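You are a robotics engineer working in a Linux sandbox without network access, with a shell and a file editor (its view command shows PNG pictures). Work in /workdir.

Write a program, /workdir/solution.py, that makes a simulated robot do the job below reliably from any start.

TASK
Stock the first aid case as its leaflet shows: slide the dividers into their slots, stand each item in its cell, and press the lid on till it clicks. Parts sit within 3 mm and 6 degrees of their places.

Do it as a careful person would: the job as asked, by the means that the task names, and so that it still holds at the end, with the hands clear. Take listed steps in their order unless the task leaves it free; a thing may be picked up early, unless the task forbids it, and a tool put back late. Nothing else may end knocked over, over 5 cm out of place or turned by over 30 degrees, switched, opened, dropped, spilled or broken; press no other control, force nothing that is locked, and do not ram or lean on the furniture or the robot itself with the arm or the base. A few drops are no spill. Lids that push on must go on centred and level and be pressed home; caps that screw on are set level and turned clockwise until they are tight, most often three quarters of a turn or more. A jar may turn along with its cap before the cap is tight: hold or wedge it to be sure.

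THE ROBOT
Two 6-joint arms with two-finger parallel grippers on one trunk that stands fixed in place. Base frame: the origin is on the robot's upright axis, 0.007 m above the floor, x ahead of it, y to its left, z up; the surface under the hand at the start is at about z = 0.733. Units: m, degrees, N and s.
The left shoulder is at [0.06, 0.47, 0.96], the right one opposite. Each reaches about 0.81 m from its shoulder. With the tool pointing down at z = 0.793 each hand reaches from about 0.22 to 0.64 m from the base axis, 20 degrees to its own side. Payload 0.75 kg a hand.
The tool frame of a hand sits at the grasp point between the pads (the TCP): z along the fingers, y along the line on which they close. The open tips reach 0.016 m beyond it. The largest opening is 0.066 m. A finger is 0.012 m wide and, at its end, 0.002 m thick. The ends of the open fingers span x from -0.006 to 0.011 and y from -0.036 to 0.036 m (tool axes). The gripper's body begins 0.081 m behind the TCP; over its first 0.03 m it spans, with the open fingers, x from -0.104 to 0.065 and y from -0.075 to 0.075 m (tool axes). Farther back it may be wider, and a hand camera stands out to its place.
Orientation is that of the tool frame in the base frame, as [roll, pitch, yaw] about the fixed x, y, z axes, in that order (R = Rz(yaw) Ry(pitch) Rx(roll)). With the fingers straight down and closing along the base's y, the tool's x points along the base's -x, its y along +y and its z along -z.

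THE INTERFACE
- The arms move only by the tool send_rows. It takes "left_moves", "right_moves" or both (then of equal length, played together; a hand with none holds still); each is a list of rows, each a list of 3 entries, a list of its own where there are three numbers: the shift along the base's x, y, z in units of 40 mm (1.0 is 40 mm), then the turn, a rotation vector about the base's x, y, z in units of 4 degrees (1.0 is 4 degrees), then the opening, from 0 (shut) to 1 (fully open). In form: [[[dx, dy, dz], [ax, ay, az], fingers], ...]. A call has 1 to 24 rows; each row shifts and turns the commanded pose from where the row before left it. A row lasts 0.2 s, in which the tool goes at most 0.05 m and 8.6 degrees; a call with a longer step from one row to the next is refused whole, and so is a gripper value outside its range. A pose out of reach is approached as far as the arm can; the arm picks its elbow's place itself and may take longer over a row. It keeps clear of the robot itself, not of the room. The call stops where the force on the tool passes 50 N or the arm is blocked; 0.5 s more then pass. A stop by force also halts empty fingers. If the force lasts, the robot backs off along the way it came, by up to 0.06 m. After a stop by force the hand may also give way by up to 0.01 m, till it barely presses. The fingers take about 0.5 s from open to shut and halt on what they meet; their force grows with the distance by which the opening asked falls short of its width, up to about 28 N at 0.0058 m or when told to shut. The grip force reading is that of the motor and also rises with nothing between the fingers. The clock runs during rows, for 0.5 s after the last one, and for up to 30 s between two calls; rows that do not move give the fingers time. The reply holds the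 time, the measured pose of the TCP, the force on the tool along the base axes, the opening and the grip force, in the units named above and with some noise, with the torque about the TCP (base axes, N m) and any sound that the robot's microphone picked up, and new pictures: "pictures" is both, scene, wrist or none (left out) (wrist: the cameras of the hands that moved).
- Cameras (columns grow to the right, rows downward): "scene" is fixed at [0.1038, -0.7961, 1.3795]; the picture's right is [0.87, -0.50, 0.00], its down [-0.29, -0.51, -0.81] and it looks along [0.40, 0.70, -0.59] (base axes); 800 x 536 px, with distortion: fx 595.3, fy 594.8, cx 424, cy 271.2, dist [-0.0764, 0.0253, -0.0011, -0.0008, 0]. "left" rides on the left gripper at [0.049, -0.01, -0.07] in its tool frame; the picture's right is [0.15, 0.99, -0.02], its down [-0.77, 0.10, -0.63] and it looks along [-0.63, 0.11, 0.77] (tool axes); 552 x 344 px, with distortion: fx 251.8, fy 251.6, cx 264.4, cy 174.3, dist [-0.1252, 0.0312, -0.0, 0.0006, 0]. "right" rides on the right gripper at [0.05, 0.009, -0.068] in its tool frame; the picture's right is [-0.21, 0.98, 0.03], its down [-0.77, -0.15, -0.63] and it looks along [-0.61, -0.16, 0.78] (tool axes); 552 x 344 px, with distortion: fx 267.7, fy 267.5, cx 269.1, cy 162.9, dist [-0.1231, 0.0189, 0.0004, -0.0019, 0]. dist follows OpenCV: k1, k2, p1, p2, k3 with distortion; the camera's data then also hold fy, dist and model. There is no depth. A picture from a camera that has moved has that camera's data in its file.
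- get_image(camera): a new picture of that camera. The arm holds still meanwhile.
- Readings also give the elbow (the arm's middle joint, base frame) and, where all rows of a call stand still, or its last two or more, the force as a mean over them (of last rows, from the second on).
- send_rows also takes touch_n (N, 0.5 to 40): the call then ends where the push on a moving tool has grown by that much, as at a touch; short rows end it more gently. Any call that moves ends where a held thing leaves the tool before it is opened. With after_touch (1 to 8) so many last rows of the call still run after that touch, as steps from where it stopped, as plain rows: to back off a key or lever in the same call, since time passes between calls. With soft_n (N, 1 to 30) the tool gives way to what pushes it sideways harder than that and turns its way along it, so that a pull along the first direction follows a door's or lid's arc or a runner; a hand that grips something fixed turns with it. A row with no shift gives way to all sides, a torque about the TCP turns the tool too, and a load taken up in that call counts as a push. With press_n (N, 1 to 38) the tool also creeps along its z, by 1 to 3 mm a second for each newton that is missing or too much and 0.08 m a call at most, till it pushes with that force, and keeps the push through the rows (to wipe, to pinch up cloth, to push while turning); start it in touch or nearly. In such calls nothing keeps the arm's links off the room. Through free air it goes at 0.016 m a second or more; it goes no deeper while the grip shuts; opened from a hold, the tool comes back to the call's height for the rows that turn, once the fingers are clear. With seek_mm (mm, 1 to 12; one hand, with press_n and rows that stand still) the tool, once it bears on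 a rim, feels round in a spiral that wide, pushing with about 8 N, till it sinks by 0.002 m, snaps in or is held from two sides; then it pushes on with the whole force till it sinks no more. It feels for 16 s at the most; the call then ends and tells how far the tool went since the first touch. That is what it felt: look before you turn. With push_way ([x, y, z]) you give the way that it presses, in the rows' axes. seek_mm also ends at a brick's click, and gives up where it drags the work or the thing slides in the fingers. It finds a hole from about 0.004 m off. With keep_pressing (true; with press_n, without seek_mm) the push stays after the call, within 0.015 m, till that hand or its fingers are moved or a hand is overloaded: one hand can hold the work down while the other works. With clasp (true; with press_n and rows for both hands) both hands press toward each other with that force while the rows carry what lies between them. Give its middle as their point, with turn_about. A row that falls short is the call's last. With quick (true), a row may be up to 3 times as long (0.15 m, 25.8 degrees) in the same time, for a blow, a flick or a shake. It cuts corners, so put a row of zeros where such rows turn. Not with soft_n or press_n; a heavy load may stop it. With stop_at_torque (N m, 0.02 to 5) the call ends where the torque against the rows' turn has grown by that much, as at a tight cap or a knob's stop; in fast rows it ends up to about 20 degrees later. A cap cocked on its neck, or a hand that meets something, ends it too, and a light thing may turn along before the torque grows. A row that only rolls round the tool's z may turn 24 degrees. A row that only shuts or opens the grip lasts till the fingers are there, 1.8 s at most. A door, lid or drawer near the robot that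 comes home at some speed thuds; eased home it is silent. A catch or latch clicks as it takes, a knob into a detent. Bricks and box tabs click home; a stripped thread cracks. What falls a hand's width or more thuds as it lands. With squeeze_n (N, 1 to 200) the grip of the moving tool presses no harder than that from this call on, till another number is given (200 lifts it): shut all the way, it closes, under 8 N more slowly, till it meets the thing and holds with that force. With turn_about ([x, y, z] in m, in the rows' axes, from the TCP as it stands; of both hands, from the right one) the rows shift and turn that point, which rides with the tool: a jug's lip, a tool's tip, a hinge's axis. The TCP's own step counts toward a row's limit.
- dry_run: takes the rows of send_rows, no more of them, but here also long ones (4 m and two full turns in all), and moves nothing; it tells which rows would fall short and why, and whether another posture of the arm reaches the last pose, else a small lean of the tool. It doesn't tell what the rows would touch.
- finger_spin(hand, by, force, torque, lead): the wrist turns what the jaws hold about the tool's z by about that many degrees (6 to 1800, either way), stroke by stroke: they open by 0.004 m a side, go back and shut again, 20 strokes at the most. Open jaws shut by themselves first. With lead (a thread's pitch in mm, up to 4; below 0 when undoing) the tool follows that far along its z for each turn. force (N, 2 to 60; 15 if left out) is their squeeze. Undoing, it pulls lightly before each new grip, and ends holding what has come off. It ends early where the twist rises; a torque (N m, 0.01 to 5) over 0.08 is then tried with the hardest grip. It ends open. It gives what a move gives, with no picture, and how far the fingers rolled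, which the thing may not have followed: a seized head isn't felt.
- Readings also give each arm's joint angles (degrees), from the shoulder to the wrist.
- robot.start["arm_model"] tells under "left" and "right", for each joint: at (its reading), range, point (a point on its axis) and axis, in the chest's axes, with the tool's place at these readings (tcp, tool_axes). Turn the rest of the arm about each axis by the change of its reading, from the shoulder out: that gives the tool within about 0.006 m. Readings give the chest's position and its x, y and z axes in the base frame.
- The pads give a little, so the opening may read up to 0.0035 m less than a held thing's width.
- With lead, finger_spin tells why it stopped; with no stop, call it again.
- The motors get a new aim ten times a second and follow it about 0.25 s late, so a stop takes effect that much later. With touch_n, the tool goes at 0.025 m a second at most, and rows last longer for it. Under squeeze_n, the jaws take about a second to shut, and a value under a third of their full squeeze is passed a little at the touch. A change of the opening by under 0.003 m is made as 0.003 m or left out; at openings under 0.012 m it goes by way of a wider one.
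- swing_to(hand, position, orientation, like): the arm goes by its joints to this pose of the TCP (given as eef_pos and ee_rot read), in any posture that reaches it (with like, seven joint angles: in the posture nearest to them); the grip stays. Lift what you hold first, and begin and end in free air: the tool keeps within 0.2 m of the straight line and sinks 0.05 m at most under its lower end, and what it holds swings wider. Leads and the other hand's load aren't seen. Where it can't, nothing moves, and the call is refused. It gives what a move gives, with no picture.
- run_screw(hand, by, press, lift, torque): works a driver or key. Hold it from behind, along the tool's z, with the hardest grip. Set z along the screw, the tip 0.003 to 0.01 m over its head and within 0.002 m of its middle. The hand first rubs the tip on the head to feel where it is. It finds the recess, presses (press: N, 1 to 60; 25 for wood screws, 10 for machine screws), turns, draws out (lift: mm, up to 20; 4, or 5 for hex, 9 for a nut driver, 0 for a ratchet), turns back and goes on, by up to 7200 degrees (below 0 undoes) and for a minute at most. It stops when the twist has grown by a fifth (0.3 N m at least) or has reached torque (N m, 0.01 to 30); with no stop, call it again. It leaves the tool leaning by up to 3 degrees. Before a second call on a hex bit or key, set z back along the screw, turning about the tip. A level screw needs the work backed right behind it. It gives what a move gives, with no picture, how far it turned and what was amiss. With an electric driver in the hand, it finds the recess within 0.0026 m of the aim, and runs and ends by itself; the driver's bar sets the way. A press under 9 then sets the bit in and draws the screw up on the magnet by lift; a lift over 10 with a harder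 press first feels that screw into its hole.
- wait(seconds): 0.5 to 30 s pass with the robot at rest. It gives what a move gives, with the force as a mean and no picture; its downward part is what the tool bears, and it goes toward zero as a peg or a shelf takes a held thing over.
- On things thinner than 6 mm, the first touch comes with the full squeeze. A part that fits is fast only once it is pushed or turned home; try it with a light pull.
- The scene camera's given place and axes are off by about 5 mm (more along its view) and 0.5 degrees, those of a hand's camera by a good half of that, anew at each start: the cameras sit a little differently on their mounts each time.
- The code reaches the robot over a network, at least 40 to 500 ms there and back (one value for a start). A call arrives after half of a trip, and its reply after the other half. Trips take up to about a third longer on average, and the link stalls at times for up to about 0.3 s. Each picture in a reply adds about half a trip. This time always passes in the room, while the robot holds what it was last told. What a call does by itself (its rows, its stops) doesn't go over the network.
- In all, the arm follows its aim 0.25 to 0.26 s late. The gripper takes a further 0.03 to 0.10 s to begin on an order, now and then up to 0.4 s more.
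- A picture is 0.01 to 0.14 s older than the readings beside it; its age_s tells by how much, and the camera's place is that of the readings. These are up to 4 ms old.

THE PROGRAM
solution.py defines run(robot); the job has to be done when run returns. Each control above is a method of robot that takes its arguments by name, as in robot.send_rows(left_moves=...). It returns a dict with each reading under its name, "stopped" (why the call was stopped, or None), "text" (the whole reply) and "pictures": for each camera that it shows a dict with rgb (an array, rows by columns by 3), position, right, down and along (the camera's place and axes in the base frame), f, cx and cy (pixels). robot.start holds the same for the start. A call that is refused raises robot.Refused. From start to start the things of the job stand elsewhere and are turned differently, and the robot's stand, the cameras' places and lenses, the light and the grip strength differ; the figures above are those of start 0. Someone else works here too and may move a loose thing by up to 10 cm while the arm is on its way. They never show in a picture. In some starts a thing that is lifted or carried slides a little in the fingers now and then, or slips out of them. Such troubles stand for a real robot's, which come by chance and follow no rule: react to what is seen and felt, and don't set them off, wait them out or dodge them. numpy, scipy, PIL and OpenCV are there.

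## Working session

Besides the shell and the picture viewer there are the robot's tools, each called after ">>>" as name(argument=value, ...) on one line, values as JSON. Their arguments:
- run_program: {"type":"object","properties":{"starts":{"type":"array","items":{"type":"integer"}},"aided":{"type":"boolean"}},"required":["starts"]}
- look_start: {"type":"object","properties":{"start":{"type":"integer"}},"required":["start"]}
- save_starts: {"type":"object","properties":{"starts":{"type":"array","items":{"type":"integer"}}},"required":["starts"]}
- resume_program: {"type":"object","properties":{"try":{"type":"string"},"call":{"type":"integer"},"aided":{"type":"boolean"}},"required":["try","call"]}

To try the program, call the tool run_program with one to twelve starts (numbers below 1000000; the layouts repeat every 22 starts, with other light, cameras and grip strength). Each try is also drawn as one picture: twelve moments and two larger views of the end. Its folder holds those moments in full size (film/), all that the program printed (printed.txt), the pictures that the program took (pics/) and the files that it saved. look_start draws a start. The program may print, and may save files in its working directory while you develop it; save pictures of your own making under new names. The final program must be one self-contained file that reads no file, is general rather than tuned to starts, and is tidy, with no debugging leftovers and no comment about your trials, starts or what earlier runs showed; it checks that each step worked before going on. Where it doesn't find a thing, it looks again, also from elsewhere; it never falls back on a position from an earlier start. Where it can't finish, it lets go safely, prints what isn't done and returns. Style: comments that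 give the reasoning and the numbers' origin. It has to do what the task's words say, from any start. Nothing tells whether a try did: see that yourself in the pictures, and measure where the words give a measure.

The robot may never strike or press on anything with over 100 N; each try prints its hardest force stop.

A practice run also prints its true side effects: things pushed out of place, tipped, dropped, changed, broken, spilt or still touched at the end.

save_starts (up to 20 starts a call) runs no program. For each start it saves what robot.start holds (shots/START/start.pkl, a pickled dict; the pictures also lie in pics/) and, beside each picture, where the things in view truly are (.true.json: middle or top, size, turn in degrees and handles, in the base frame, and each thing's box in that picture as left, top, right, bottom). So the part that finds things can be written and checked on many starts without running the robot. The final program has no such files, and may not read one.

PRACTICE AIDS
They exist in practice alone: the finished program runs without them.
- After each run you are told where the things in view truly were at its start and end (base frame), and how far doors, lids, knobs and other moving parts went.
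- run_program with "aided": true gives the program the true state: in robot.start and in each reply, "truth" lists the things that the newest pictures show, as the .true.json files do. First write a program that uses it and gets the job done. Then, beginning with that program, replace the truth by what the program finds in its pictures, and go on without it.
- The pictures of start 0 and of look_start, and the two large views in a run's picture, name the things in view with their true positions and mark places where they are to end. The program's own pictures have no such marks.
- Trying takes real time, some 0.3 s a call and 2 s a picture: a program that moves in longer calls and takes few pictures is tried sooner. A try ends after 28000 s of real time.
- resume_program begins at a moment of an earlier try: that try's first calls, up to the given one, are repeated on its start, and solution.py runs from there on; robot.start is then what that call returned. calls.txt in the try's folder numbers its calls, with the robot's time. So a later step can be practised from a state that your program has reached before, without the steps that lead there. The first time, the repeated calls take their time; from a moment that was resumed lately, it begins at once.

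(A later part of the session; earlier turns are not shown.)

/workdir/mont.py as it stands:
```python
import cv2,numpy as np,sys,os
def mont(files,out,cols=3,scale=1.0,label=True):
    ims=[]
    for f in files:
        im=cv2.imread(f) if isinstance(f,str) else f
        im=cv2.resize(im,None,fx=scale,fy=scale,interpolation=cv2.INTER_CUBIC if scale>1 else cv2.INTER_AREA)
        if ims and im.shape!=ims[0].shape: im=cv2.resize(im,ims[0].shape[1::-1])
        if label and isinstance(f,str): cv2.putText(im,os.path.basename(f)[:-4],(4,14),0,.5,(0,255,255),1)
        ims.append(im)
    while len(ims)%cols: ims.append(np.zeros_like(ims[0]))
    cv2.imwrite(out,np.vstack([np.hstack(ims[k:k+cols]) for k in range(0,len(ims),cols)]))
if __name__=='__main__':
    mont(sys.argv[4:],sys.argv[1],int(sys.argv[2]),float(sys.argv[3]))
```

```bash
cd /workdir && P=runs/080_start251/pics; python3 mont.py m.jpg 3 1.0 $P/300_left.png $P/307_left.png $P/308_left.png $P/309_left.png $P/495_left.png $P/496_left.png $P/498_left.png $P/507_right.png $P/508_right.png; grep -n -A22 'def blended_fit' src/*.py; cat t_after.py bset.py t_be2.py
```

```text
src/20_vision.py:238:def blended_fit(thing, shapes, views, others, freedom):
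src/20_vision.py-239-    """A fit of a thing that may have any of these shapes. Each counts for its place by how well it fits."""
src/20_vision.py-240-    fits = [best_fit(shape.at(thing.frame), views, others, freedom) for shape in shapes]
src/20_vision.py-241-    weights = np.exp([fit.merit / 0.03 for fit in fits])
src/20_vision.py-242-    best, middle = fits[weights.argmax()], np.average([fit.thing.middle for fit in fits], 0, weights)
src/20_vision.py-243-    best.thing = thing.at(pose(middle - best.thing.middle) @ best.thing.frame)
src/20_vision.py-244-    return best
src/20_vision.py-245-
src/20_vision.py-246-
src/20_vision.py-247-def covered(view, thing, others=()):
src/20_vision.py-248-    """For each of the thing's colours, samples of the picture where that colour should show."""
src/20_vision.py-249-    corners = np.clip(view.project(carry(thing.frame, thing.corners)), 0, np.array(view.raw.shape[1::-1]) - 1)
src/20_vision.py-250-    pixels = np.stack(np.meshgrid(*np.linspace(corners.min(0), corners.max(0), 36).T), -1)
src/20_vision.py-251-    rays = view.rays(pixels)
src/20_vision.py-252-    depths, colours = cast([thing], view.eye, rays)
src/20_vision.py-253-    shown = (depths < cast([view.fingers, *others], view.eye, rays)[0]) & (colours != 'hidden')
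src/20_vision.py-254-    rgb = sample(view.rgb, pixels).reshape(-1, 3)
src/20_vision.py-255-    return {colour: rgb[shown & (colours == colour)] for colour in set(colours[shown])}
src/20_vision.py-256-
src/20_vision.py-257-
src/20_vision.py-258-class Scan:
src/20_vision.py-259-    """Looks for shapes in a square of the table, in the views redrawn as from above.
src/20_vision.py-260-
"""fits through the lid, in the two last views of dev tries"""
from dev import *
import types
np.set_printoptions(precision=1)
ims=[]
for fo in sorted(f.split('/')[1] for a in sys.argv[1:] for f in glob.glob(f'runs/{a}*/fits.pkl')):
    F=pickle.load(open(f'runs/{fo}/fits.pkl','rb')); st,R=pickle.load(open(f'runs/{fo}/replies.pkl','rb'))
    last=[f for f in F if f['views'][0]['side']=='right' and f['name']=='case'][-1]; d=last['views'][0]
    final=[f for f in F if f['name']=='case'][-1]
    class Rb: start=st
    arm=Arm(Rb,'right'); arm.mount,arm.white=d['mount'],d['white']
    arm.read(R[last['call']-1][2]); arm.zeros=arm.chain.angles(d['tool'])-arm.angles
    names='exam iodine cotton cold alcohol eye burn bandage gauze elastic'.split(); xs=(-87.5,-25,25,75,112.5,-100,-50,-12.5,37.5,100)
    seats=[next(i for i in ITEMS if i.name.startswith(n)).squeezed.at(pose(np.array([x,35.1 if k<5 else -35.1,6])*MM)) for k,(n,x) in enumerate(zip(names,xs))]
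    divs=[DIVIDER.at(pose(np.array([x,y,6])*MM)) for x,y in [(x,35.1) for x in (-50,0,50,100)]+[(x,-35.1) for x in (-75,-25,0,75)]]
    V=[]; inside=seats+divs+[LID.sign.at(LID_SEAT)]; sup=[]
    for n,k,r in R[-3:]:
        if 'right' not in r['pictures']: continue
        r['pictures']['right']['rgb']=cv2.imdecode(r['pictures']['right']['rgb'],1); arm.read(r); v=arm.view()
        c=final['frame']
        for fr in (JOLTED,NUDGED): fit=best_fit(CASE.at(c),[v],[t.at(c@t.frame) for t in inside],fr); c=fit.thing.frame
        sup.append(fit.support); v.refresh(inverse(c)@v.tool); V.append(v)
    out=''; got=[]
    for s in seats[2:5]+seats[8:]:
        f=best_fit(s,V,[CASE.at(np.eye(4))]+[t for t in inside if t is not s],IN_SEAT); got.append(f.thing)
        out+=' %s%s s%.2f'%(s.name[:3],np.r_[(f.thing.middle-s.middle)[:2]/MM,wrap(yaw_of(f.thing.frame),np.pi)/DEG],f.support)
    print(fo,np.array(sup),out); ims+=[draw(v,got,inside[:2]+inside[5:8]+inside[10:],1.4) for v in V]
cv2.imwrite('/tmp/after.png',np.vstack([np.hstack(ims[:2]),np.hstack(ims[2:4])]))
exec(open('/workdir/dev.py').read())
import types
ROLL=ITEMS[6]
def bset():
    out=[]
    for f in pickle.load(open('/workdir/bset.pkl','rb')):
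        vs=[]
        for d in f['views']:
            v = View.__new__(View); v.raw = cv2.imdecode(d['png'], 1); v.arm = types.SimpleNamespace(side=d['side'], white=d['white'], mount=d['mount'])
            v.gap, v.focal, v.centre, v.distortion = d['gap'], d['focal'], d['centre'], d['distortion']; v.refresh(d['tool']); vs.append(v)
        out.append(types.SimpleNamespace(**{**f,'views':vs,'others':[BYNAME[n].at(F) for n,F in f['others']]}))
    return out
def report(tag,E):
    E=np.array(E); d=np.hypot(*E[:,:2].T); print('%-22s n%d mean %s sd %s rms %.2f top %s'%(tag,len(E),E.mean(0),E.std(0),np.sqrt(np.mean(d**2)),np.sort(d)[::-1][:5]))
exec(open('/workdir/bset.py').read())
from multiprocessing import Pool
S=[f for f in bset() if len(f.views)>1]
def oval(w,l,low=42):
    ends = drum('beige', (w, low), (w, 54)).corners / MM
    top = np.r_[ends - ((l-w)/2, 0, 0), ends + ((l-w)/2, 0, 0)]
    foot = np.r_[top[top[:, 2] < low+.5], drum('beige', (41.6, 0), (41.6, 10)).corners / MM]
    return Thing('elastic bandage',[Solid('beige', top), Solid('hidden', foot)])
SZ=[(w,l,low) for low in (42,52) for w in (24,27,30,33) for l in (39.5,42.5)]
OV=[oval(*s) for s in SZ]
def one(i):
    f=S[i]; out=[]
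    for o in OV:
        g=o.at(f.guess); fit=best_fit(g,f.views,f.others,IN_SEAT)
        out.append(np.r_[f.true-fit.thing.middle/MM,fit.merit,fit.support,f.true[:2]-carry(fit.thing.frame,[0,0,.054])[:2]/MM])
    return out
with Pool(2) as p: R=np.array(p.map(one,range(len(S))))
pickle.dump((R,SZ,[(f.folder,f.call,len(f.others)<12,len(f.views)) for f in S]),open('be2.pkl','wb'))
```

View /workdir/m.jpg

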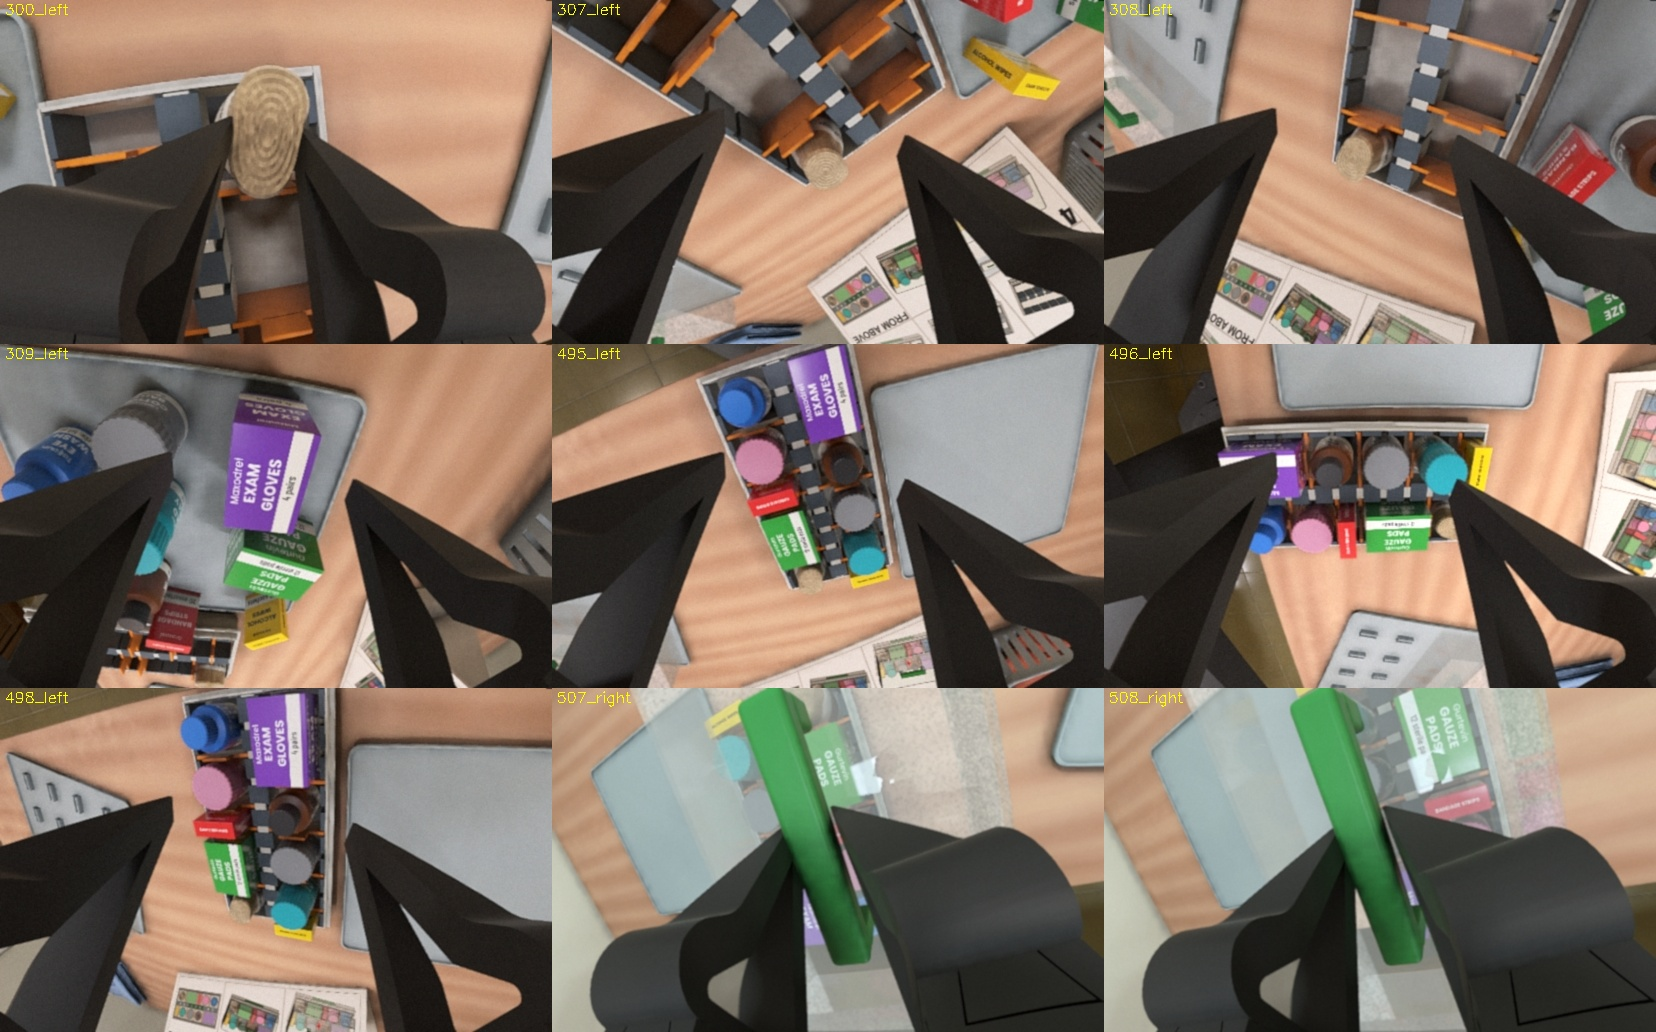

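```bash
cd /workdir && sed -n 255,285p runs/080_start251/calls.txt | sed 's/ s send_rows//' | tr '\n' ';'; echo; sed -n 435,475p runs/080_start251/calls.txt | sed 's/ s send_rows//' | tr '\n' ';'; echo; cat t_lidshift.py; cat dev.py; sed -n 1,246p src/20_vision.py
```

```text
255 729.1;256 732.1;257 733.7;258 735.5;259 737.3;260 739.1;261 741.6;262 743.6;263 744.8;264 747.0;265 752.8;266 753.8;267 758.9;268 765.8;269 767.6;270 769.4;271 771.8;272 773.6;273 774.6;274 776.6;275 783.0;276 784.0;277 786.8;278 788.6;279 790.4;280 792.2;281 794.0;282 796.6;283 797.8;284 800.0;285 803.3;
435 1180.4;436 1182.4;437 1184.2;438 1186.1;439 1188.6;440 1190.7;441 1192.9;442 1194.1;443 1196.3;444 1199.8;445 1202.3;446 1205.7;447 1211.1;448 1217.8;449 1223.9;450 1229.3;451 1231.2;452 1233.0;453 1235.2;454 1236.4;455 1237.4;456 1239.4;457 1245.4;458 1249.0;459 1250.7;460 1252.5;461 1254.3;462 1256.0;463 1258.2;464 1259.8;465 1261.6;466 1263.2;467 1266.2;468 1268.2;469 1269.6;470 1271.6;471 1274.2;472 1275.4;473 1277.6;474 1283.3;475 1285.3;
"""t_lidshift.py RUNS: true shifts of items within the case during the lid's step, and the worst end offsets"""
import sys, glob, pickle, re, numpy as np
from t_place import frame, SEAT
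def local(T):
    F = frame(T)
    return F and (F, {t['name'][:3]: (np.array(t['centre'][:2]) @ [1000, 1000j] - F[0]) / F[1] - np.dot(SEAT[t['name'][:3]], [1, 1j]) for t in T if t['name'][:3] in SEAT})
c = lambda z: '(%.1f,%.1f)' % (z.real, z.imag)
for pat in (a for a in sys.argv[1:] if a != '-v'):
  for d in sorted(glob.glob(f'/workdir/runs/{pat}*')):
    try: log = open(d + '/log.txt').read(); start, R = pickle.load(open(d + '/replies.pkl', 'rb'))
    except Exception: continue
    if not (m := re.search(r'(\d+) take lid', log)): continue
    S = [(k, L) for k, (n, a, r) in enumerate(R, 1) if k >= int(m[1]) - 3 and r.get('truth') and (L := local(r['truth'])) and len(L[1]) > 5]
    if not S: continue
    (F0, A), (F1, B) = S[0][1], S[-1][1]
    if '-v' in sys.argv:
        for k, (F, P) in S: print(k, c((F[0] - F0[0]) / F0[1]), ' '.join(n + c(P[n]) for n in P))
    D = {n: B[n] - A[n] for n in B if n in A}; w = max(D, key=lambda n: abs(D[n])); e = max(B, key=lambda n: abs(B[n]))
    print(d.split('/')[-1], 'case %.1f' % abs(F1[0] - F0[0]), 'mean', c(np.mean(list(D.values()))), 'most', w, c(D[w]), 'end', e, '%.1f' % abs(B[e]), 'fails', log.count('LID FAILED'))
import glob,time,pickle,sys
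for _f in sorted(glob.glob('/workdir/src/*.py')): exec(compile(open(_f).read(),_f,'exec'))
from data import survey
from mont import mont
np.set_printoptions(precision=2,suppress=True,linewidth=200)
def draw(view,things,others=(),scale=1,col=(0,0,255)):
    im=cv2.resize(view.raw[...,::-1].copy(),None,fx=scale,fy=scale,interpolation=cv2.INTER_CUBIC)
    for t in things:
        o=Outline(view,t,[x for x in list(things)+list(others) if x is not t])
        if o.count:
            for u in o.pixels: cv2.circle(im,tuple(np.round((u+.5)*scale-.5).astype(int).tolist()),int(scale>2),col,-1)
    return im
def camframe(p): return pose(p['position'],Rotation.from_matrix(np.array([p['right'],p['down'],p['along']]).T).as_matrix())
def load(n):
    st,log,tr=survey(n); c=pickle.load(open(f'/workdir/cal/{n}.pkl','rb'))
    class R: start=st
    arms={h:Arm(R,h) for h in ('left','right')}; V=[]
    for k,a in enumerate(arms.values()): a.zeros,a.mount,a.white=c['zeros'][k],c['mount'][k],c['white'][k]
    for l in log:
        a=arms[l['h']]; a.read(l['r']); v=a.view(); v.tag=l['tag']; V.append(v)
    return V,c,tr,arms
def shape_terms(o,thing,variants,h):
    """pixels per unit of each parameter"""
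    P=carry(inverse(thing.frame),o.points); A,B=thing.edge_ends[:,0],thing.edge_ends[:,1]
    t=np.clip(((P[:,None]-A)*(B-A)).sum(2)/((B-A)**2).sum(1),0,1); k=np.linalg.norm(A+t[...,None]*(B-A)-P[:,None],axis=2).argmin(1); t=t[np.arange(len(P)),k]
    idx=[];off=0
    for so in thing.solids:
        idx.append(off+np.abs(so.edge_ends[:,:,None]-so.corners).sum(3).argmin(2)); off+=len(so.corners)
    idx=np.concatenate(idx)[k]; out=[]
    for w in variants:
        d=(w.corners-thing.corners)/h; out.append((((d[idx[:,0]]*(1-t[:,None])+d[idx[:,1]]*t[:,None])@thing.frame[:3,:3].T)*o.terms[:,:3]).sum(1))
    return np.array(out).T
def fit_shape(maker,p,inst,rounds=(4,3,2,2),fixed=(),prior=3.):
    """inst: list of [frame,views,others,freedom]; last fitted frames are returned"""
    keys=[k for k in p if k not in fixed]; p=dict(p); cur=[i[0] for i in inst]; am=[np.zeros(i[3].shape[1]) for i in inst]
    for R in rounds:
        th=maker(**p); var=[maker(**{**p,k:p[k]+.05}) for k in keys]; N=np.eye(len(keys))/prior**2; b=np.zeros(len(keys)); sup=[]; back=[]
        for j,(F,views,others,fr) in enumerate(inst):
            t=th.at(nudged(F,fr@am[j])); os=[o for v in views if (o:=Outline(v,t,others)).count]
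            if not os: back.append(None); continue
            off,fo=map(np.concatenate,zip(*(o.search(R) for o in os))); A=np.concatenate([o.terms for o in os])@fr; S=np.concatenate([shape_terms(o,t,var,.05) for o in os])
            off=off+A@am[j]; x=am[j]
            for it in range(4):
                w=fo*4*min(1,40*len(os)/len(fo))/(1+((off-A@x)/(R*.3))**2); Ni=np.linalg.inv(A.T@(A*w[:,None])+np.eye(A.shape[1])); x=Ni@A.T@(w*off)
            C=S.T@(A*w[:,None]); N+=S.T@(S*w[:,None])-C@Ni@C.T; b+=S.T@(w*off)-C@x; sup.append((fo*np.exp(-((off-A@x)/1.2)**2)).mean()); back.append((x,Ni@C.T))
        d=np.linalg.solve(N,b)
        for j,k in enumerate(back):
            if k: am[j]=k[0]-k[1]@d; cur[j]=nudged(inst[j][0],inst[j][3]@am[j])
        for k,x in zip(keys,d): p[k]=round(float(p[k]+x),2)
    print(len(sup),'support %.2f'%np.mean(sup),p,np.sqrt(np.diag(np.linalg.inv(N))))
    return p,cur
BYNAME = {t.name: t for t in [CASE, DIVIDER, LID, LEAFLET, *ITEMS, *TRAYS.values()]}
def fits(folder, *tags):
    """the fits that a try has shown, with their views rebuilt"""
    import types
    for f in pickle.load(open(f'/workdir/runs/{folder}/fits.pkl', 'rb')):
        if tags and f['tag'] not in tags: continue
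        vs = []
        for d in f['views']:
            v = View.__new__(View); v.raw = cv2.imdecode(d['png'], 1); v.arm = types.SimpleNamespace(side=d['side'], white=d['white'], mount=d['mount'])
            v.gap, v.focal, v.centre, v.distortion = d['gap'], d['focal'], d['centre'], d['distortion']; v.refresh(d['tool']); vs.append(v)
        yield types.SimpleNamespace(**{**f, 'views': vs, 'thing': BYNAME[f['name']].at(f['frame']), 'others': [BYNAME[n].at(F) for n, F in f['others']], 'folder': folder})


# ----------------------------------------------------------------------------
# Seeing: known shapes are matched to the pictures' edges; colour only tells them apart
# ----------------------------------------------------------------------------

# Hue and its leeway (degrees), least and most saturation, with the case's white as neutral.
COLOURS = {
    'white': (0, 180, 0.0, 0.16), 'rib': (0, 180, 0.0, 0.3), 'finger': (0, 180, 0.0, 1.0),
    'clear': (0, 180, 0.0, 0.35), 'label': (0, 180, 0.0, 0.3),
    'grey': (0, 180, 0.0, 0.09), 'black': (0, 180, 0.0, 0.25), 'orange': (23, 11, 0.45, 1.0),
    'red': (2, 11, 0.37, 1.0), 'pink': (322, 26, 0.17, 0.55), 'brown': (16, 12, 0.27, 0.8),
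    'beige': (39, 13, 0.17, 0.42), 'yellow': (51, 12, 0.3, 1.0), 'green': (127, 14, 0.23, 1.0),
    'teal': (181, 14, 0.33, 1.0), 'blue': (217, 11, 0.33, 1.0), 'purple': (273, 14, 0.21, 1.0),
}
DARKNESS = {'finger': 2, 'rib': 1}      # darker than the background, and than white
GRID = 1.5 * MM                         # of the maps seen from above


def sample(image, pixels, method=cv2.INTER_LINEAR):
    """The image's values at a two-dimensional array of pixel positions."""
    return cv2.remap(image, pixels.astype(np.float32), None, method, borderMode=cv2.BORDER_REPLICATE)


def likeness(rgb, colour):
    """How well each pixel goes with the colour, from 0 to 1."""
    hue, saturation, _ = cv2.split(cv2.cvtColor(np.maximum(rgb, 0) + np.float32(6), cv2.COLOR_RGB2HSV))
    middle, leeway, least, most = COLOURS[colour]
    off_hue = np.maximum(np.abs(wrap(hue - middle, 360)) - leeway, 0) / 10
    off_saturation = np.maximum(np.maximum(least - saturation, saturation - most), 0) / 0.08
    return np.exp(-off_hue ** 2 - off_saturation ** 2)


class View:
    """A picture from a hand's camera, and where that hand was."""

    def __init__(self, arm, picture):
        self.arm, self.angles, self.gap = arm, arm.angles, arm.gap
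        self.raw = np.asarray(picture['rgb'])
        self.focal = np.array([picture['f'], picture['fy']])
        self.centre = np.array([picture['cx'], picture['cy']])
        self.distortion = np.array(picture['dist'], float)
        self.refresh()

    def refresh(self, tool=None):
        """Takes up what is known by now of the arm and its camera."""
        self.rgb = (self.raw / self.arm.white).astype(np.float32)
        self.tool = self.arm.true_pose(self.angles) if tool is None else tool
        self.frame = self.tool @ self.arm.mount
        self.eye = self.frame[:3, 3]
        self.fingers = make_fingers(round(self.gap / MM)).at(self.tool)

    def project(self, points):
        local = carry(inverse(self.frame), points)
        x, y = np.moveaxis(local[..., :2] / np.maximum(local[..., 2:], 1e-4), -1, 0)
        k1, k2, p1, p2, k3 = self.distortion
        r2 = np.minimum(x * x + y * y, 3.0)     # the lens model holds only a little beyond the corners
        gain = 1 + r2 * (k1 + r2 * (k2 + r2 * k3)) + 2 * (p1 * np.clip(y, -2, 2) + p2 * np.clip(x, -2, 2))
        return np.stack([x * gain + p2 * r2, y * gain + p1 * r2], -1) * self.focal + self.centre

    def rays(self, pixels):
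        flat = cv2.undistortPointsIter(((pixels - self.centre) / self.focal).reshape(-1, 1, 2), np.eye(3),
                                       self.distortion, None, None, (3, 20, 1e-7))[:, 0]
        return unit(np.c_[flat, np.ones(len(flat))]) @ self.frame[:3, :3].T

    def holds(self, pixels, border=3):
        return np.all((pixels > border) & (pixels < np.array(self.raw.shape[1::-1]) - 1 - border), -1)

    def open_sight(self):
        """At a quarter of the picture's size: 1 where the fingers aren't in the way."""
        pixels = np.stack(np.meshgrid(*[np.arange(0.0, size, 4) for size in self.raw.shape[1::-1]]), -1)
        clear = np.isinf(cast([self.fingers], self.eye, self.rays(pixels))[0])
        return cv2.erode(clear.reshape(pixels.shape[:2]).astype(np.float32), np.ones((3, 3)))

    def rectified(self, points):
        """The picture drawn on a grid of points, and where it really shows them."""
        pixels = self.project(points)
        return sample(self.rgb, pixels), sample(self.open_sight, pixels / 4) * self.holds(pixels)


class Outline:
    """Points on the edges of a thing that show in a view, some pixels apart."""

    def __init__(self, view, thing, others):
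        self.view, self.count = view, 0
        ends = thing.outline(view.eye)
        lengths = np.linalg.norm(np.cross(*unit(ends - view.eye).swapaxes(0, 1)), axis=1) * view.focal[0]
        points, along = spaced(ends, lengths, np.clip(lengths.sum() / 300, 2, 6))
        pixels = view.project(points)
        inside = view.holds(pixels)
        if not inside.any():
            return
        points, along, pixels = points[inside], along[inside], pixels[inside]
        slopes = (view.project(points[:, None] + 1e-5 * np.eye(3)) - pixels[:, None]) / 1e-5
        normals = unit(np.einsum('nk,nkj->nj', along, slopes))[:, ::-1] * [1, -1]
        across = pixels + np.array([-1.5, -0.1, 0.1, 1.5])[:, None, None] * normals
        hiders = [] if thing.name == 'fingers' else [view.fingers, *others]
        depths, colours = (a.reshape(4, -1) for a in cast([thing], view.eye, view.rays(across)))
        hidden = cast(hiders, view.eye, view.rays(pixels + (across[::3] - pixels) * 2))[0].reshape(2, -1)
        distances = np.linalg.norm(points - view.eye, axis=1)
        # An edge shows where the colour changes or the surface bends, unless another lies too near.
        bent = np.abs(depths[0] + depths[3] - 2 * distances) > 0.5 * distances / view.focal[0]
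        keep = (depths[1:3].max(0) > distances - MM) & (depths[1:3].min(0) > distances - 3 * MM)
        keep &= (hidden.min(0) > distances) & (colours[0] == colours[1]) & (colours[2] == colours[3])
        keep &= (bent | (colours[0] != colours[3])) & np.all(colours != 'hidden', 0) & np.any(colours != '', 0)
        keep &= (colours[0] != colours[3]) | ~np.isin(colours[0], list(DARKNESS))
        self.count, self.pixels, self.normals = keep.sum(), pixels[keep], normals[keep]
        self.colours, self.points = colours[::3, keep], points[keep]
        shifts = np.einsum('nkj,nj->nk', slopes[keep], self.normals)
        self.terms = np.c_[shifts, np.cross(self.points - thing.place, shifts)]     # pixels per step

    def edges(self, reach):
        """Along each normal: offsets, the contrast of an edge there (or 0), and how well its colours fit."""
        offsets = np.arange(-reach - 1.5, reach + 1.6, 0.5)
        strips = sample(self.view.rgb, self.pixels[:, None] + offsets[:, None] * self.normals[:, None],
                        cv2.INTER_CUBIC)
        change = ndimage.gaussian_filter1d(strips, 1.2, axis=1, order=1, mode='nearest')[:, 3:-3]
        contrast = np.linalg.norm(change, axis=2)
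        fitting = np.ones_like(contrast)
        for before, after in set(zip(*self.colours)):
            rows = (self.colours[0] == before) & (self.colours[1] == after)
            for colour, other, part in ((before, after, slice(0, -6)), (after, before, slice(6, None))):
                like = likeness(strips[rows, part], colour or other)
                fitting[rows] *= 0.2 + 0.8 * (like if colour else 1 - like)
            fitting[rows] *= change[rows].sum(2) * (DARKNESS.get(before, 0) - DARKNESS.get(after, 0)) >= 0
        low, peak, high = contrast[:, :-2], contrast[:, 1:-1], contrast[:, 2:]
        between = np.clip(0.25 * (low - high) / np.minimum(low - 2 * peak + high, -1e-6), -0.25, 0.25)
        return offsets[4:-4] + between, peak * ((peak >= high) & (peak > low) & (peak > 3)), fitting[:, 1:-1]

    def search(self, reach):
        """How far along each normal the likeliest edge lies, and how well its colours fit (0 for none)."""
        offsets, contrast, fitting = self.edges(reach)
        best = np.arange(self.count), (np.sqrt(contrast) * fitting * np.exp(-(offsets / reach) ** 2 / 2)).argmax(1)
        return offsets[best], fitting[best] * (contrast[best] > 0)


def outlines_of(thing, views, others):
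    return [outline for view in views if (outline := Outline(view, thing, others)).count]


def spaced(ends, lengths, spacing):
    """Evenly spaced points on line segments, and the segments' directions there."""
    totals = np.cumsum(lengths)
    marks = np.arange(spacing / 2, totals[-1], spacing)
    edge = np.searchsorted(totals, marks)
    along = ends[edge, 1] - ends[edge, 0]
    return ends[edge, 0] + along * ((totals[edge] - marks) / lengths[edge])[:, None], unit(along)


ON_TABLE = np.diag([10 * MM, 10 * MM, 1.5 * MM, 0, 0, 10 * DEG])
ANYHOW = np.diag(spread(20 * MM, 5 * DEG))


class Fit:
    """A thing moved till its edges lie on those in the views.

    The columns of `freedom` are the steps by which its pose may be off. `support` is the share of
    its outline that the pictures confirm, `covariance` how well that fixes its pose.
    """

    def __init__(self, thing, views, others=(), freedom=ON_TABLE, reaches=(5, 3, 2), amounts=(0,) * 6):
        self.views, self.others, self.thing = views, others, thing.at(nudged(thing.frame, freedom @ amounts))
        self.guess = thing.frame  #DEV
        for reach in reaches:
            self.support, self.merit, self.count, self.covariance = 0.0, 0.0, 0, freedom @ freedom.T
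            if not (outlines := outlines_of(self.thing, views, others)):
                return
            terms = np.concatenate([outline.terms for outline in outlines]) @ freedom
            offsets, fitting = map(np.concatenate, zip(*(outline.search(reach) for outline in outlines)))
            offsets, self.count = offsets + terms @ amounts, len(terms)
            # Neighbours err alike, so a view counts as 40 points at most, good to half a pixel.
            worth = (fitting > 0) * min(1, 40 * len(outlines) / self.count) / 0.5 ** 2
            for scale in np.array([0.6, 0.4, 0.3, 0.2, 0.2]) * reach:
                weights = worth / (1 + ((offsets - terms @ amounts) / scale) ** 2)
                normal = terms.T @ (terms * weights[:, None]) + np.eye(6)
                amounts = np.linalg.solve(normal, terms.T @ (weights * offsets))
            self.thing.frame = nudged(thing.frame, freedom @ amounts)
            self.covariance = freedom @ np.linalg.solve(normal, freedom.T)
            hits = np.exp(-((offsets - terms @ amounts) / 1.2) ** 2) / (self.count + 5)
            self.support, self.merit = hits @ (fitting > 0), hits @ np.sqrt(fitting) - unlikelihood(amounts)

    def colouring(self):
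        """How well the pixels that the thing covers go with its colours. Glare leaves that open."""
        total, count = 0.0, 1e-9
        for view in self.views:
            for colour, rgb in covered(view, self.thing, self.others).items():
                glare = (rgb * view.arm.white).max(1) > 245
                total, count = total + np.maximum(likeness(rgb[None], colour), 0.6 * glare).sum(), count + len(rgb)
        return total / count

    @property
    def quality(self):
        return self.support * self.colouring

    @property
    def evidence(self):
        """Also counts how much is in view, as any straight edge confirms a sliver of a big thing."""
        return (self.support - 0.25) * self.colouring * self.count

    @property
    def confirmed(self):
        """Stray edges alone give a support of 0.2 to 0.4; a clear outline makes up for washed-out colours."""
        return self.support > 0.42 and self.colouring > np.interp(self.support, (0.42, 0.6, 0.72), (0.57, 0.4, 0.2))


def unlikelihood(amounts):
    return 0.015 * np.log1p(np.square(amounts)).sum(-1)


def best_fit(thing, views, others, freedom):
    """A fit that isn't caught by stray edges: a swarm of poses settles on ever less blurred ones."""
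    starts = [np.zeros(6)]
    if outlines := outlines_of(thing, views, others):
        terms = np.concatenate([outline.terms for outline in outlines]) @ freedom
        reach = int(np.clip(2 * np.linalg.norm(terms, axis=1).mean(), 8, 48))
        _, contrast, fitting = map(np.concatenate, zip(*(outline.edges(reach) for outline in outlines)))
        chance = np.random.default_rng(0)
        rows = chance.permutation(len(terms))[:250]
        terms, marks = terms[rows], np.pad(np.sqrt(fitting * np.minimum(contrast / 8, 1))[rows], ((0, 0), (9, 9)))
        swarms = chance.normal(size=(6, 200, 6)) * np.linspace(0.4, 1.4, 6)[:, None, None]
        for blur in np.geomspace(reach / 5, 0.8, 12):
            size = 2 * int(3 * blur) + 1
            hill = np.exp(-np.linspace(-1.5, 1.5, size) ** 2)[None] - 1
            blurred = ndimage.grey_dilation(marks, structure=hill, mode='constant')
            cells = np.clip((2 * swarms @ terms.T + marks.shape[1] / 2).astype(int), 0, marks.shape[1] - 1)
            scores = blurred[np.arange(len(terms)), cells].mean(2) - unlikelihood(swarms)
            fittest = np.take_along_axis(swarms, np.argsort(-scores)[:, :20, None], 1)
            scatter = np.linalg.cholesky(np.linalg.inv(12 * terms.T @ terms / len(terms) / blur ** 2 + 4 * np.eye(6)))
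            swarms = np.tile(fittest, (1, 10, 1)) + chance.normal(size=swarms.shape) @ scatter.T
        for start in fittest[np.argsort(-scores.max(1))[:4], 0]:
            if np.all(np.abs((starts - start) @ terms.T).mean(1) > 0.7):
                starts.append(start)
    return max((Fit(thing, views, others, freedom, (4, 3, 2), start) for start in starts), key=lambda fit: fit.merit)


def blended_fit(thing, shapes, views, others, freedom):
    """A fit of a thing that may have any of these shapes. Each counts for its place by how well it fits."""
    fits = [best_fit(shape.at(thing.frame), views, others, freedom) for shape in shapes]
    weights = np.exp([fit.merit / 0.03 for fit in fits])
    best, middle = fits[weights.argmax()], np.average([fit.thing.middle for fit in fits], 0, weights)
    best.thing = thing.at(pose(middle - best.thing.middle) @ best.thing.frame)
    return best
```

```bash
cd /workdir && cat t_place.py; python3 t_lidshift.py 054 056 061 062 065 2>&1 | tail -40; cat t_bias.py | head -30; python3 t_bias.py
```

```text
"""t_place.py RUNS: for each placement of an item, the true offset (frame refined by the dividers) and what vision said -> place.pkl"""
import sys, glob, pickle, re, numpy as np
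from scipy.spatial.transform import Rotation as Ro
DIV = np.array([(x, 35.1) for x in (-50, 0, 50, 100)] + [(x, -35.1) for x in (-75, -25, 0, 75)])
SEAT = dict(exa=(-87.5, 35.1), iod=(-25, 35.1), cot=(25, 35.1), col=(75, 35.1), alc=(112.5, 35.1), eye=(-100, -35.1), bur=(-50, -35.1), ban=(-12.5, -35.1), gau=(37.5, -35.1), ela=(100, -35.1))
def frame(T):
    c = [t for t in T if t['name'] == 'first aid case']
    if not c: return None
    c = c[0]; D = np.array([t['centre'][:2] for t in T if 'divider' in t['name']]) @ [1000, 1000j]; C = np.array(c['centre'][:2]) @ [1000, 1000j]
    g = np.linspace(-.5, .5, 7); best = None
    for h in (0, 180):
        x, y, a = (v.ravel() for v in np.meshgrid(g, g, g)); o = C + x + 1j * y; r = np.exp(1j * np.radians(c['yaw'] + h + a))
        e = np.abs(((D - o[:, None]) / r[:, None])[..., None] - DIV @ [1, 1j]).min(2)
        w = np.exp(-np.minimum(e ** 2, 4).sum(1) / 2 / .45 ** 2)
        if best is None or w.sum() > best[0]: best = w.sum(), w @ o / w.sum(), w @ r / w.sum()
    return best[1], best[2] / abs(best[2])
def nums(l): return np.array(l[l.index('[') + 1:l.index(']')].split(), float)
if __name__ == '__main__':
  out = []
  for pat in sys.argv[1:]:
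    for d in sorted(glob.glob(f'/workdir/runs/{pat}*')):
        try: L = open(d + '/log.txt').read().split('\n'); start, R = pickle.load(open(d + '/replies.pkl', 'rb'))
        except Exception: continue
        cur = None
        for l in L:
            w = l.split()
            if len(w) < 3: continue
            if w[1] == 'take': cur = dict(run=d.split('/')[-1], name=w[2][:3], side='left' if ' left ' in l else 'right', take=int(w[0]), seen=[], misses=[]) if w[2][:3] in SEAT else None
            elif cur and w[1] in ('feel', 'settle'): cur['misses'].append((int(w[0]), nums(l)))
            elif cur and w[1] == 'weight': cur['release'] = int(w[0])
            elif cur and w[1] == 'gap': cur['gap'] = float(w[2]); cur['grip'] = int(w[0])
            elif w[1] == 'CHECKPOINT': cur = None
            elif cur and w[1] == 'SEAT':
                cur['seen'].append(nums(l)[:3])
                if len(cur['seen']) == 1:
                    def at(k):
                        T = R[k - 1][2].get('truth') or []; t = [t for t in T if t['name'][:3] == cur['name']]
                        return np.array(t[0]['centre']) * 1000 if t else None
                    F = frame(R[int(w[0]) - 1][2].get('truth') or [])
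                    if F is None or at(int(w[0])) is None: continue
                    loc = lambda p: np.nan if p is None else (p[:2] @ [1, 1j] - F[0]) / F[1] - np.dot(SEAT[cur['name']], [1, 1j])
                    r = R[cur['release'] - 1][2]; M = Ro.from_euler('xyz', r[cur['side'] + '_ee_rot'], degrees=True).as_matrix()
                    cur.update(true=loc(at(int(w[0]))), before=loc(at(cur['release'])), yaxis=M[:2, 1] @ [1, 1j] / F[1], lean=np.degrees(np.arctan2(-M[2, 0], -M[2, 2])), miss=cur['misses'][-1][1][:2] @ [1, 1j] / F[1])
                    out.append(cur)
  pickle.dump(out, open('/workdir/place.pkl', 'wb')); print(len(out))
import sys,numpy as np,glob,re
np.set_printoptions(precision=2,suppress=True,linewidth=200)
D=np.array([(x,35.1) for x in (-50,0,50,100)]+[(x,-35.1) for x in (-75,-25,0,75)])@[1,1j]
I=np.array([(-100,-35.1),(-50,-35.1),(-12.5,-35.1),(37.5,-35.1),(100,-35.1),(-87.5,35.1),(-25,35.1)])@[1,1j]; N='eye burn strip gauze band glove iod'.split()
E=[];ED=[]
for f in sys.argv[1:]:
  for l in open(f):
    s,r=l.split(':'); c,d,i=[np.array(p.split(),float) for p in r.split(';')]
    d=d.reshape(-1,2)@[1,1j]; i=i.reshape(-1,3); o=c[0]+1j*c[1]; t=np.exp(1j*np.radians(c[3]))
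    k=np.abs(((d-o)/t)[:,None]-D).argmin(1); P=np.r_[d,o,o,o]; Q=np.r_[D[k],0,0,0]
    t=((P-P.mean())*np.conj(Q-Q.mean())).sum(); t/=abs(t); o=P.mean()-t*Q.mean()
    E.append((i[:,:2]@[1,1j]-o)/t-I); ED+=list((d-o)/t-D[k])
E=np.array(E); print(len(E),'div sd',np.std(np.real(ED)),np.std(np.imag(ED)))
for j,n in enumerate(N): print('%6s mean (%.2f %.2f) sd (%.2f %.2f)'%(n,E[:,j].real.mean(),E[:,j].imag.mean(),E[:,j].real.std(),E[:,j].imag.std()))
print('corr x');print(np.corrcoef(E.real.T));print('corr y');print(np.corrcoef(E.imag.T))
A={}
for f in sorted(glob.glob('runs/0[56]*/log.txt')):
    L=open(f).read().split('\n'); k=[i for i,l in enumerate(L) if ' take lid' in l]
    if not k: continue
    T={}
    for l in L[max(0,k[0]-90):k[0]]:
        m=re.search(r'truth ([a-z ]+) \[([^\]]+)\].*mine \[([^\]]+)\]',l)
        if m and 'divider' not in m[1]: T[m[1]]=np.r_[np.array(m[2].split(),float)[:2],np.array(m[3].split(),float)[:2]]
    for n in T: A.setdefault(n,[]).append(T[n])
for n,a in A.items():
    a=np.array(a); a=a[np.abs(a-np.median(a,0)).max(1)<5]; print('%18s n%d before lid: true mean'%(n,len(a)),a[:,:2].mean(0),'sd',a[:,:2].std(0),'mine sd',a[:,2:].std(0),'mine-true',(a[:,2:]-a[:,:2]).mean(0),(a[:,2:]-a[:,:2]).std(0))
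0 div sd nan nan
numpy/_core/_methods.py:222: RuntimeWarning: Degrees of freedom <= 0 for slice
  ret = _var(a, axis=axis, dtype=dtype, out=out, ddof=ddof,
numpy/_core/_methods.py:180: RuntimeWarning: invalid value encountered in divide
  arrmean = um.true_divide(arrmean, div, out=arrmean,
numpy/_core/_methods.py:214: RuntimeWarning: invalid value encountered in scalar divide
  ret = ret.dtype.type(ret / rcount)
Traceback (most recent call last):
  File "/workdir/t_bias.py", line 14, in <module>
    for j,n in enumerate(N): print('%6s mean (%.2f %.2f) sd (%.2f %.2f)'%(n,E[:,j].real.mean(),E[:,j].imag.mean(),E[:,j].real.std(),E[:,j].imag.std()))
                                                                            ~^^^^^
IndexError: too many indices for array: array is 1-dimensional, but 2 were indexed
```

```bash
cd /workdir && python3 t_bias.py e059.txt e066.txt e068.txt e074.txt e080.txt 2>&1 | tail -40; ls -la runs/06[125]*/*.pkl | grep -v state | head; df -h /workdir | tail -1; nproc; free -g | head -2
```

```text
54 div sd 0.35866377007005007 0.4120352233480934
   eye mean (-0.21 -0.27) sd (0.79 0.94)
  burn mean (0.33 -0.29) sd (0.70 0.71)
 strip mean (-0.34 -0.34) sd (0.86 0.59)
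 gauze mean (-0.09 -0.28) sd (0.67 0.71)
  band mean (-0.20 0.03) sd (0.90 1.20)
 glove mean (-0.38 0.04) sd (0.69 0.78)
   iod mean (0.18 -0.10) sd (0.83 0.71)
corr x
[[ 1.    0.43 -0.03 -0.1   0.07 -0.06  0.16]
 [ 0.43  1.   -0.07 -0.02  0.17 -0.04  0.25]
 [-0.03 -0.07  1.    0.2   0.09  0.21 -0.27]
 [-0.1  -0.02  0.2   1.    0.23  0.08 -0.07]
 [ 0.07  0.17  0.09  0.23  1.   -0.01 -0.09]
 [-0.06 -0.04  0.21  0.08 -0.01  1.   -0.1 ]
 [ 0.16  0.25 -0.27 -0.07 -0.09 -0.1   1.  ]]
corr y
[[ 1.    0.26  0.41  0.   -0.13  0.28  0.33]
 [ 0.26  1.    0.23 -0.09 -0.14  0.2  -0.09]
 [ 0.41  0.23  1.   -0.14  0.01  0.25  0.26]
 [ 0.   -0.09 -0.14  1.    0.15 -0.02  0.13]
 [-0.13 -0.14  0.01  0.15  1.   -0.18 -0.07]
 [ 0.28  0.2   0.25 -0.02 -0.18  1.    0.2 ]
 [ 0.33 -0.09  0.26  0.13 -0.07  0.2   1.  ]]
     gauze pad box n43 before lid: true mean [ 37.82 -35.32] sd [0.61 0.72] mine sd [0.53 0.6 ] mine-true [-0.25  0.06] [0.42 0.65]
   elastic bandage n42 before lid: true mean [ 99.95 -35.02] sd [0.89 1.06] mine sd [0.72 0.8 ] mine-true [-0.28  0.05] [0.67 0.83]
    exam glove box n43 before lid: true mean [-87.69  35.37] sd [0.82 0.72] mine sd [0.66 0.49] mine-true [ 0.21 -0.39] [0.43 0.69]
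     iodine bottle n42 before lid: true mean [-24.76  35.11] sd [0.82 0.71] mine sd [0.61 0.63] mine-true [ 0.01 -0.1 ] [0.68 0.43]
   eye wash bottle n43 before lid: true mean [-99.9  -35.34] sd [0.62 0.77] mine sd [0.6  0.57] mine-true [0.3  0.08] [0.48 0.71]
      burn gel jar n43 before lid: true mean [-49.69 -35.15] sd [0.8  0.76] mine sd [0.67 0.57] mine-true [-0.09 -0.02] [0.41 0.57]
 bandage strip box n43 before lid: true mean [-12.6  -35.17] sd [0.95 0.62] mine sd [0.83 0.5 ] mine-true [-0.06  0.12] [0.42 0.6 ]
/dev/vda        252G   24G   58G  30% /
2
               total        used        free      shared  buff/cache   available
Mem:               3           0           3           0           0           3
```

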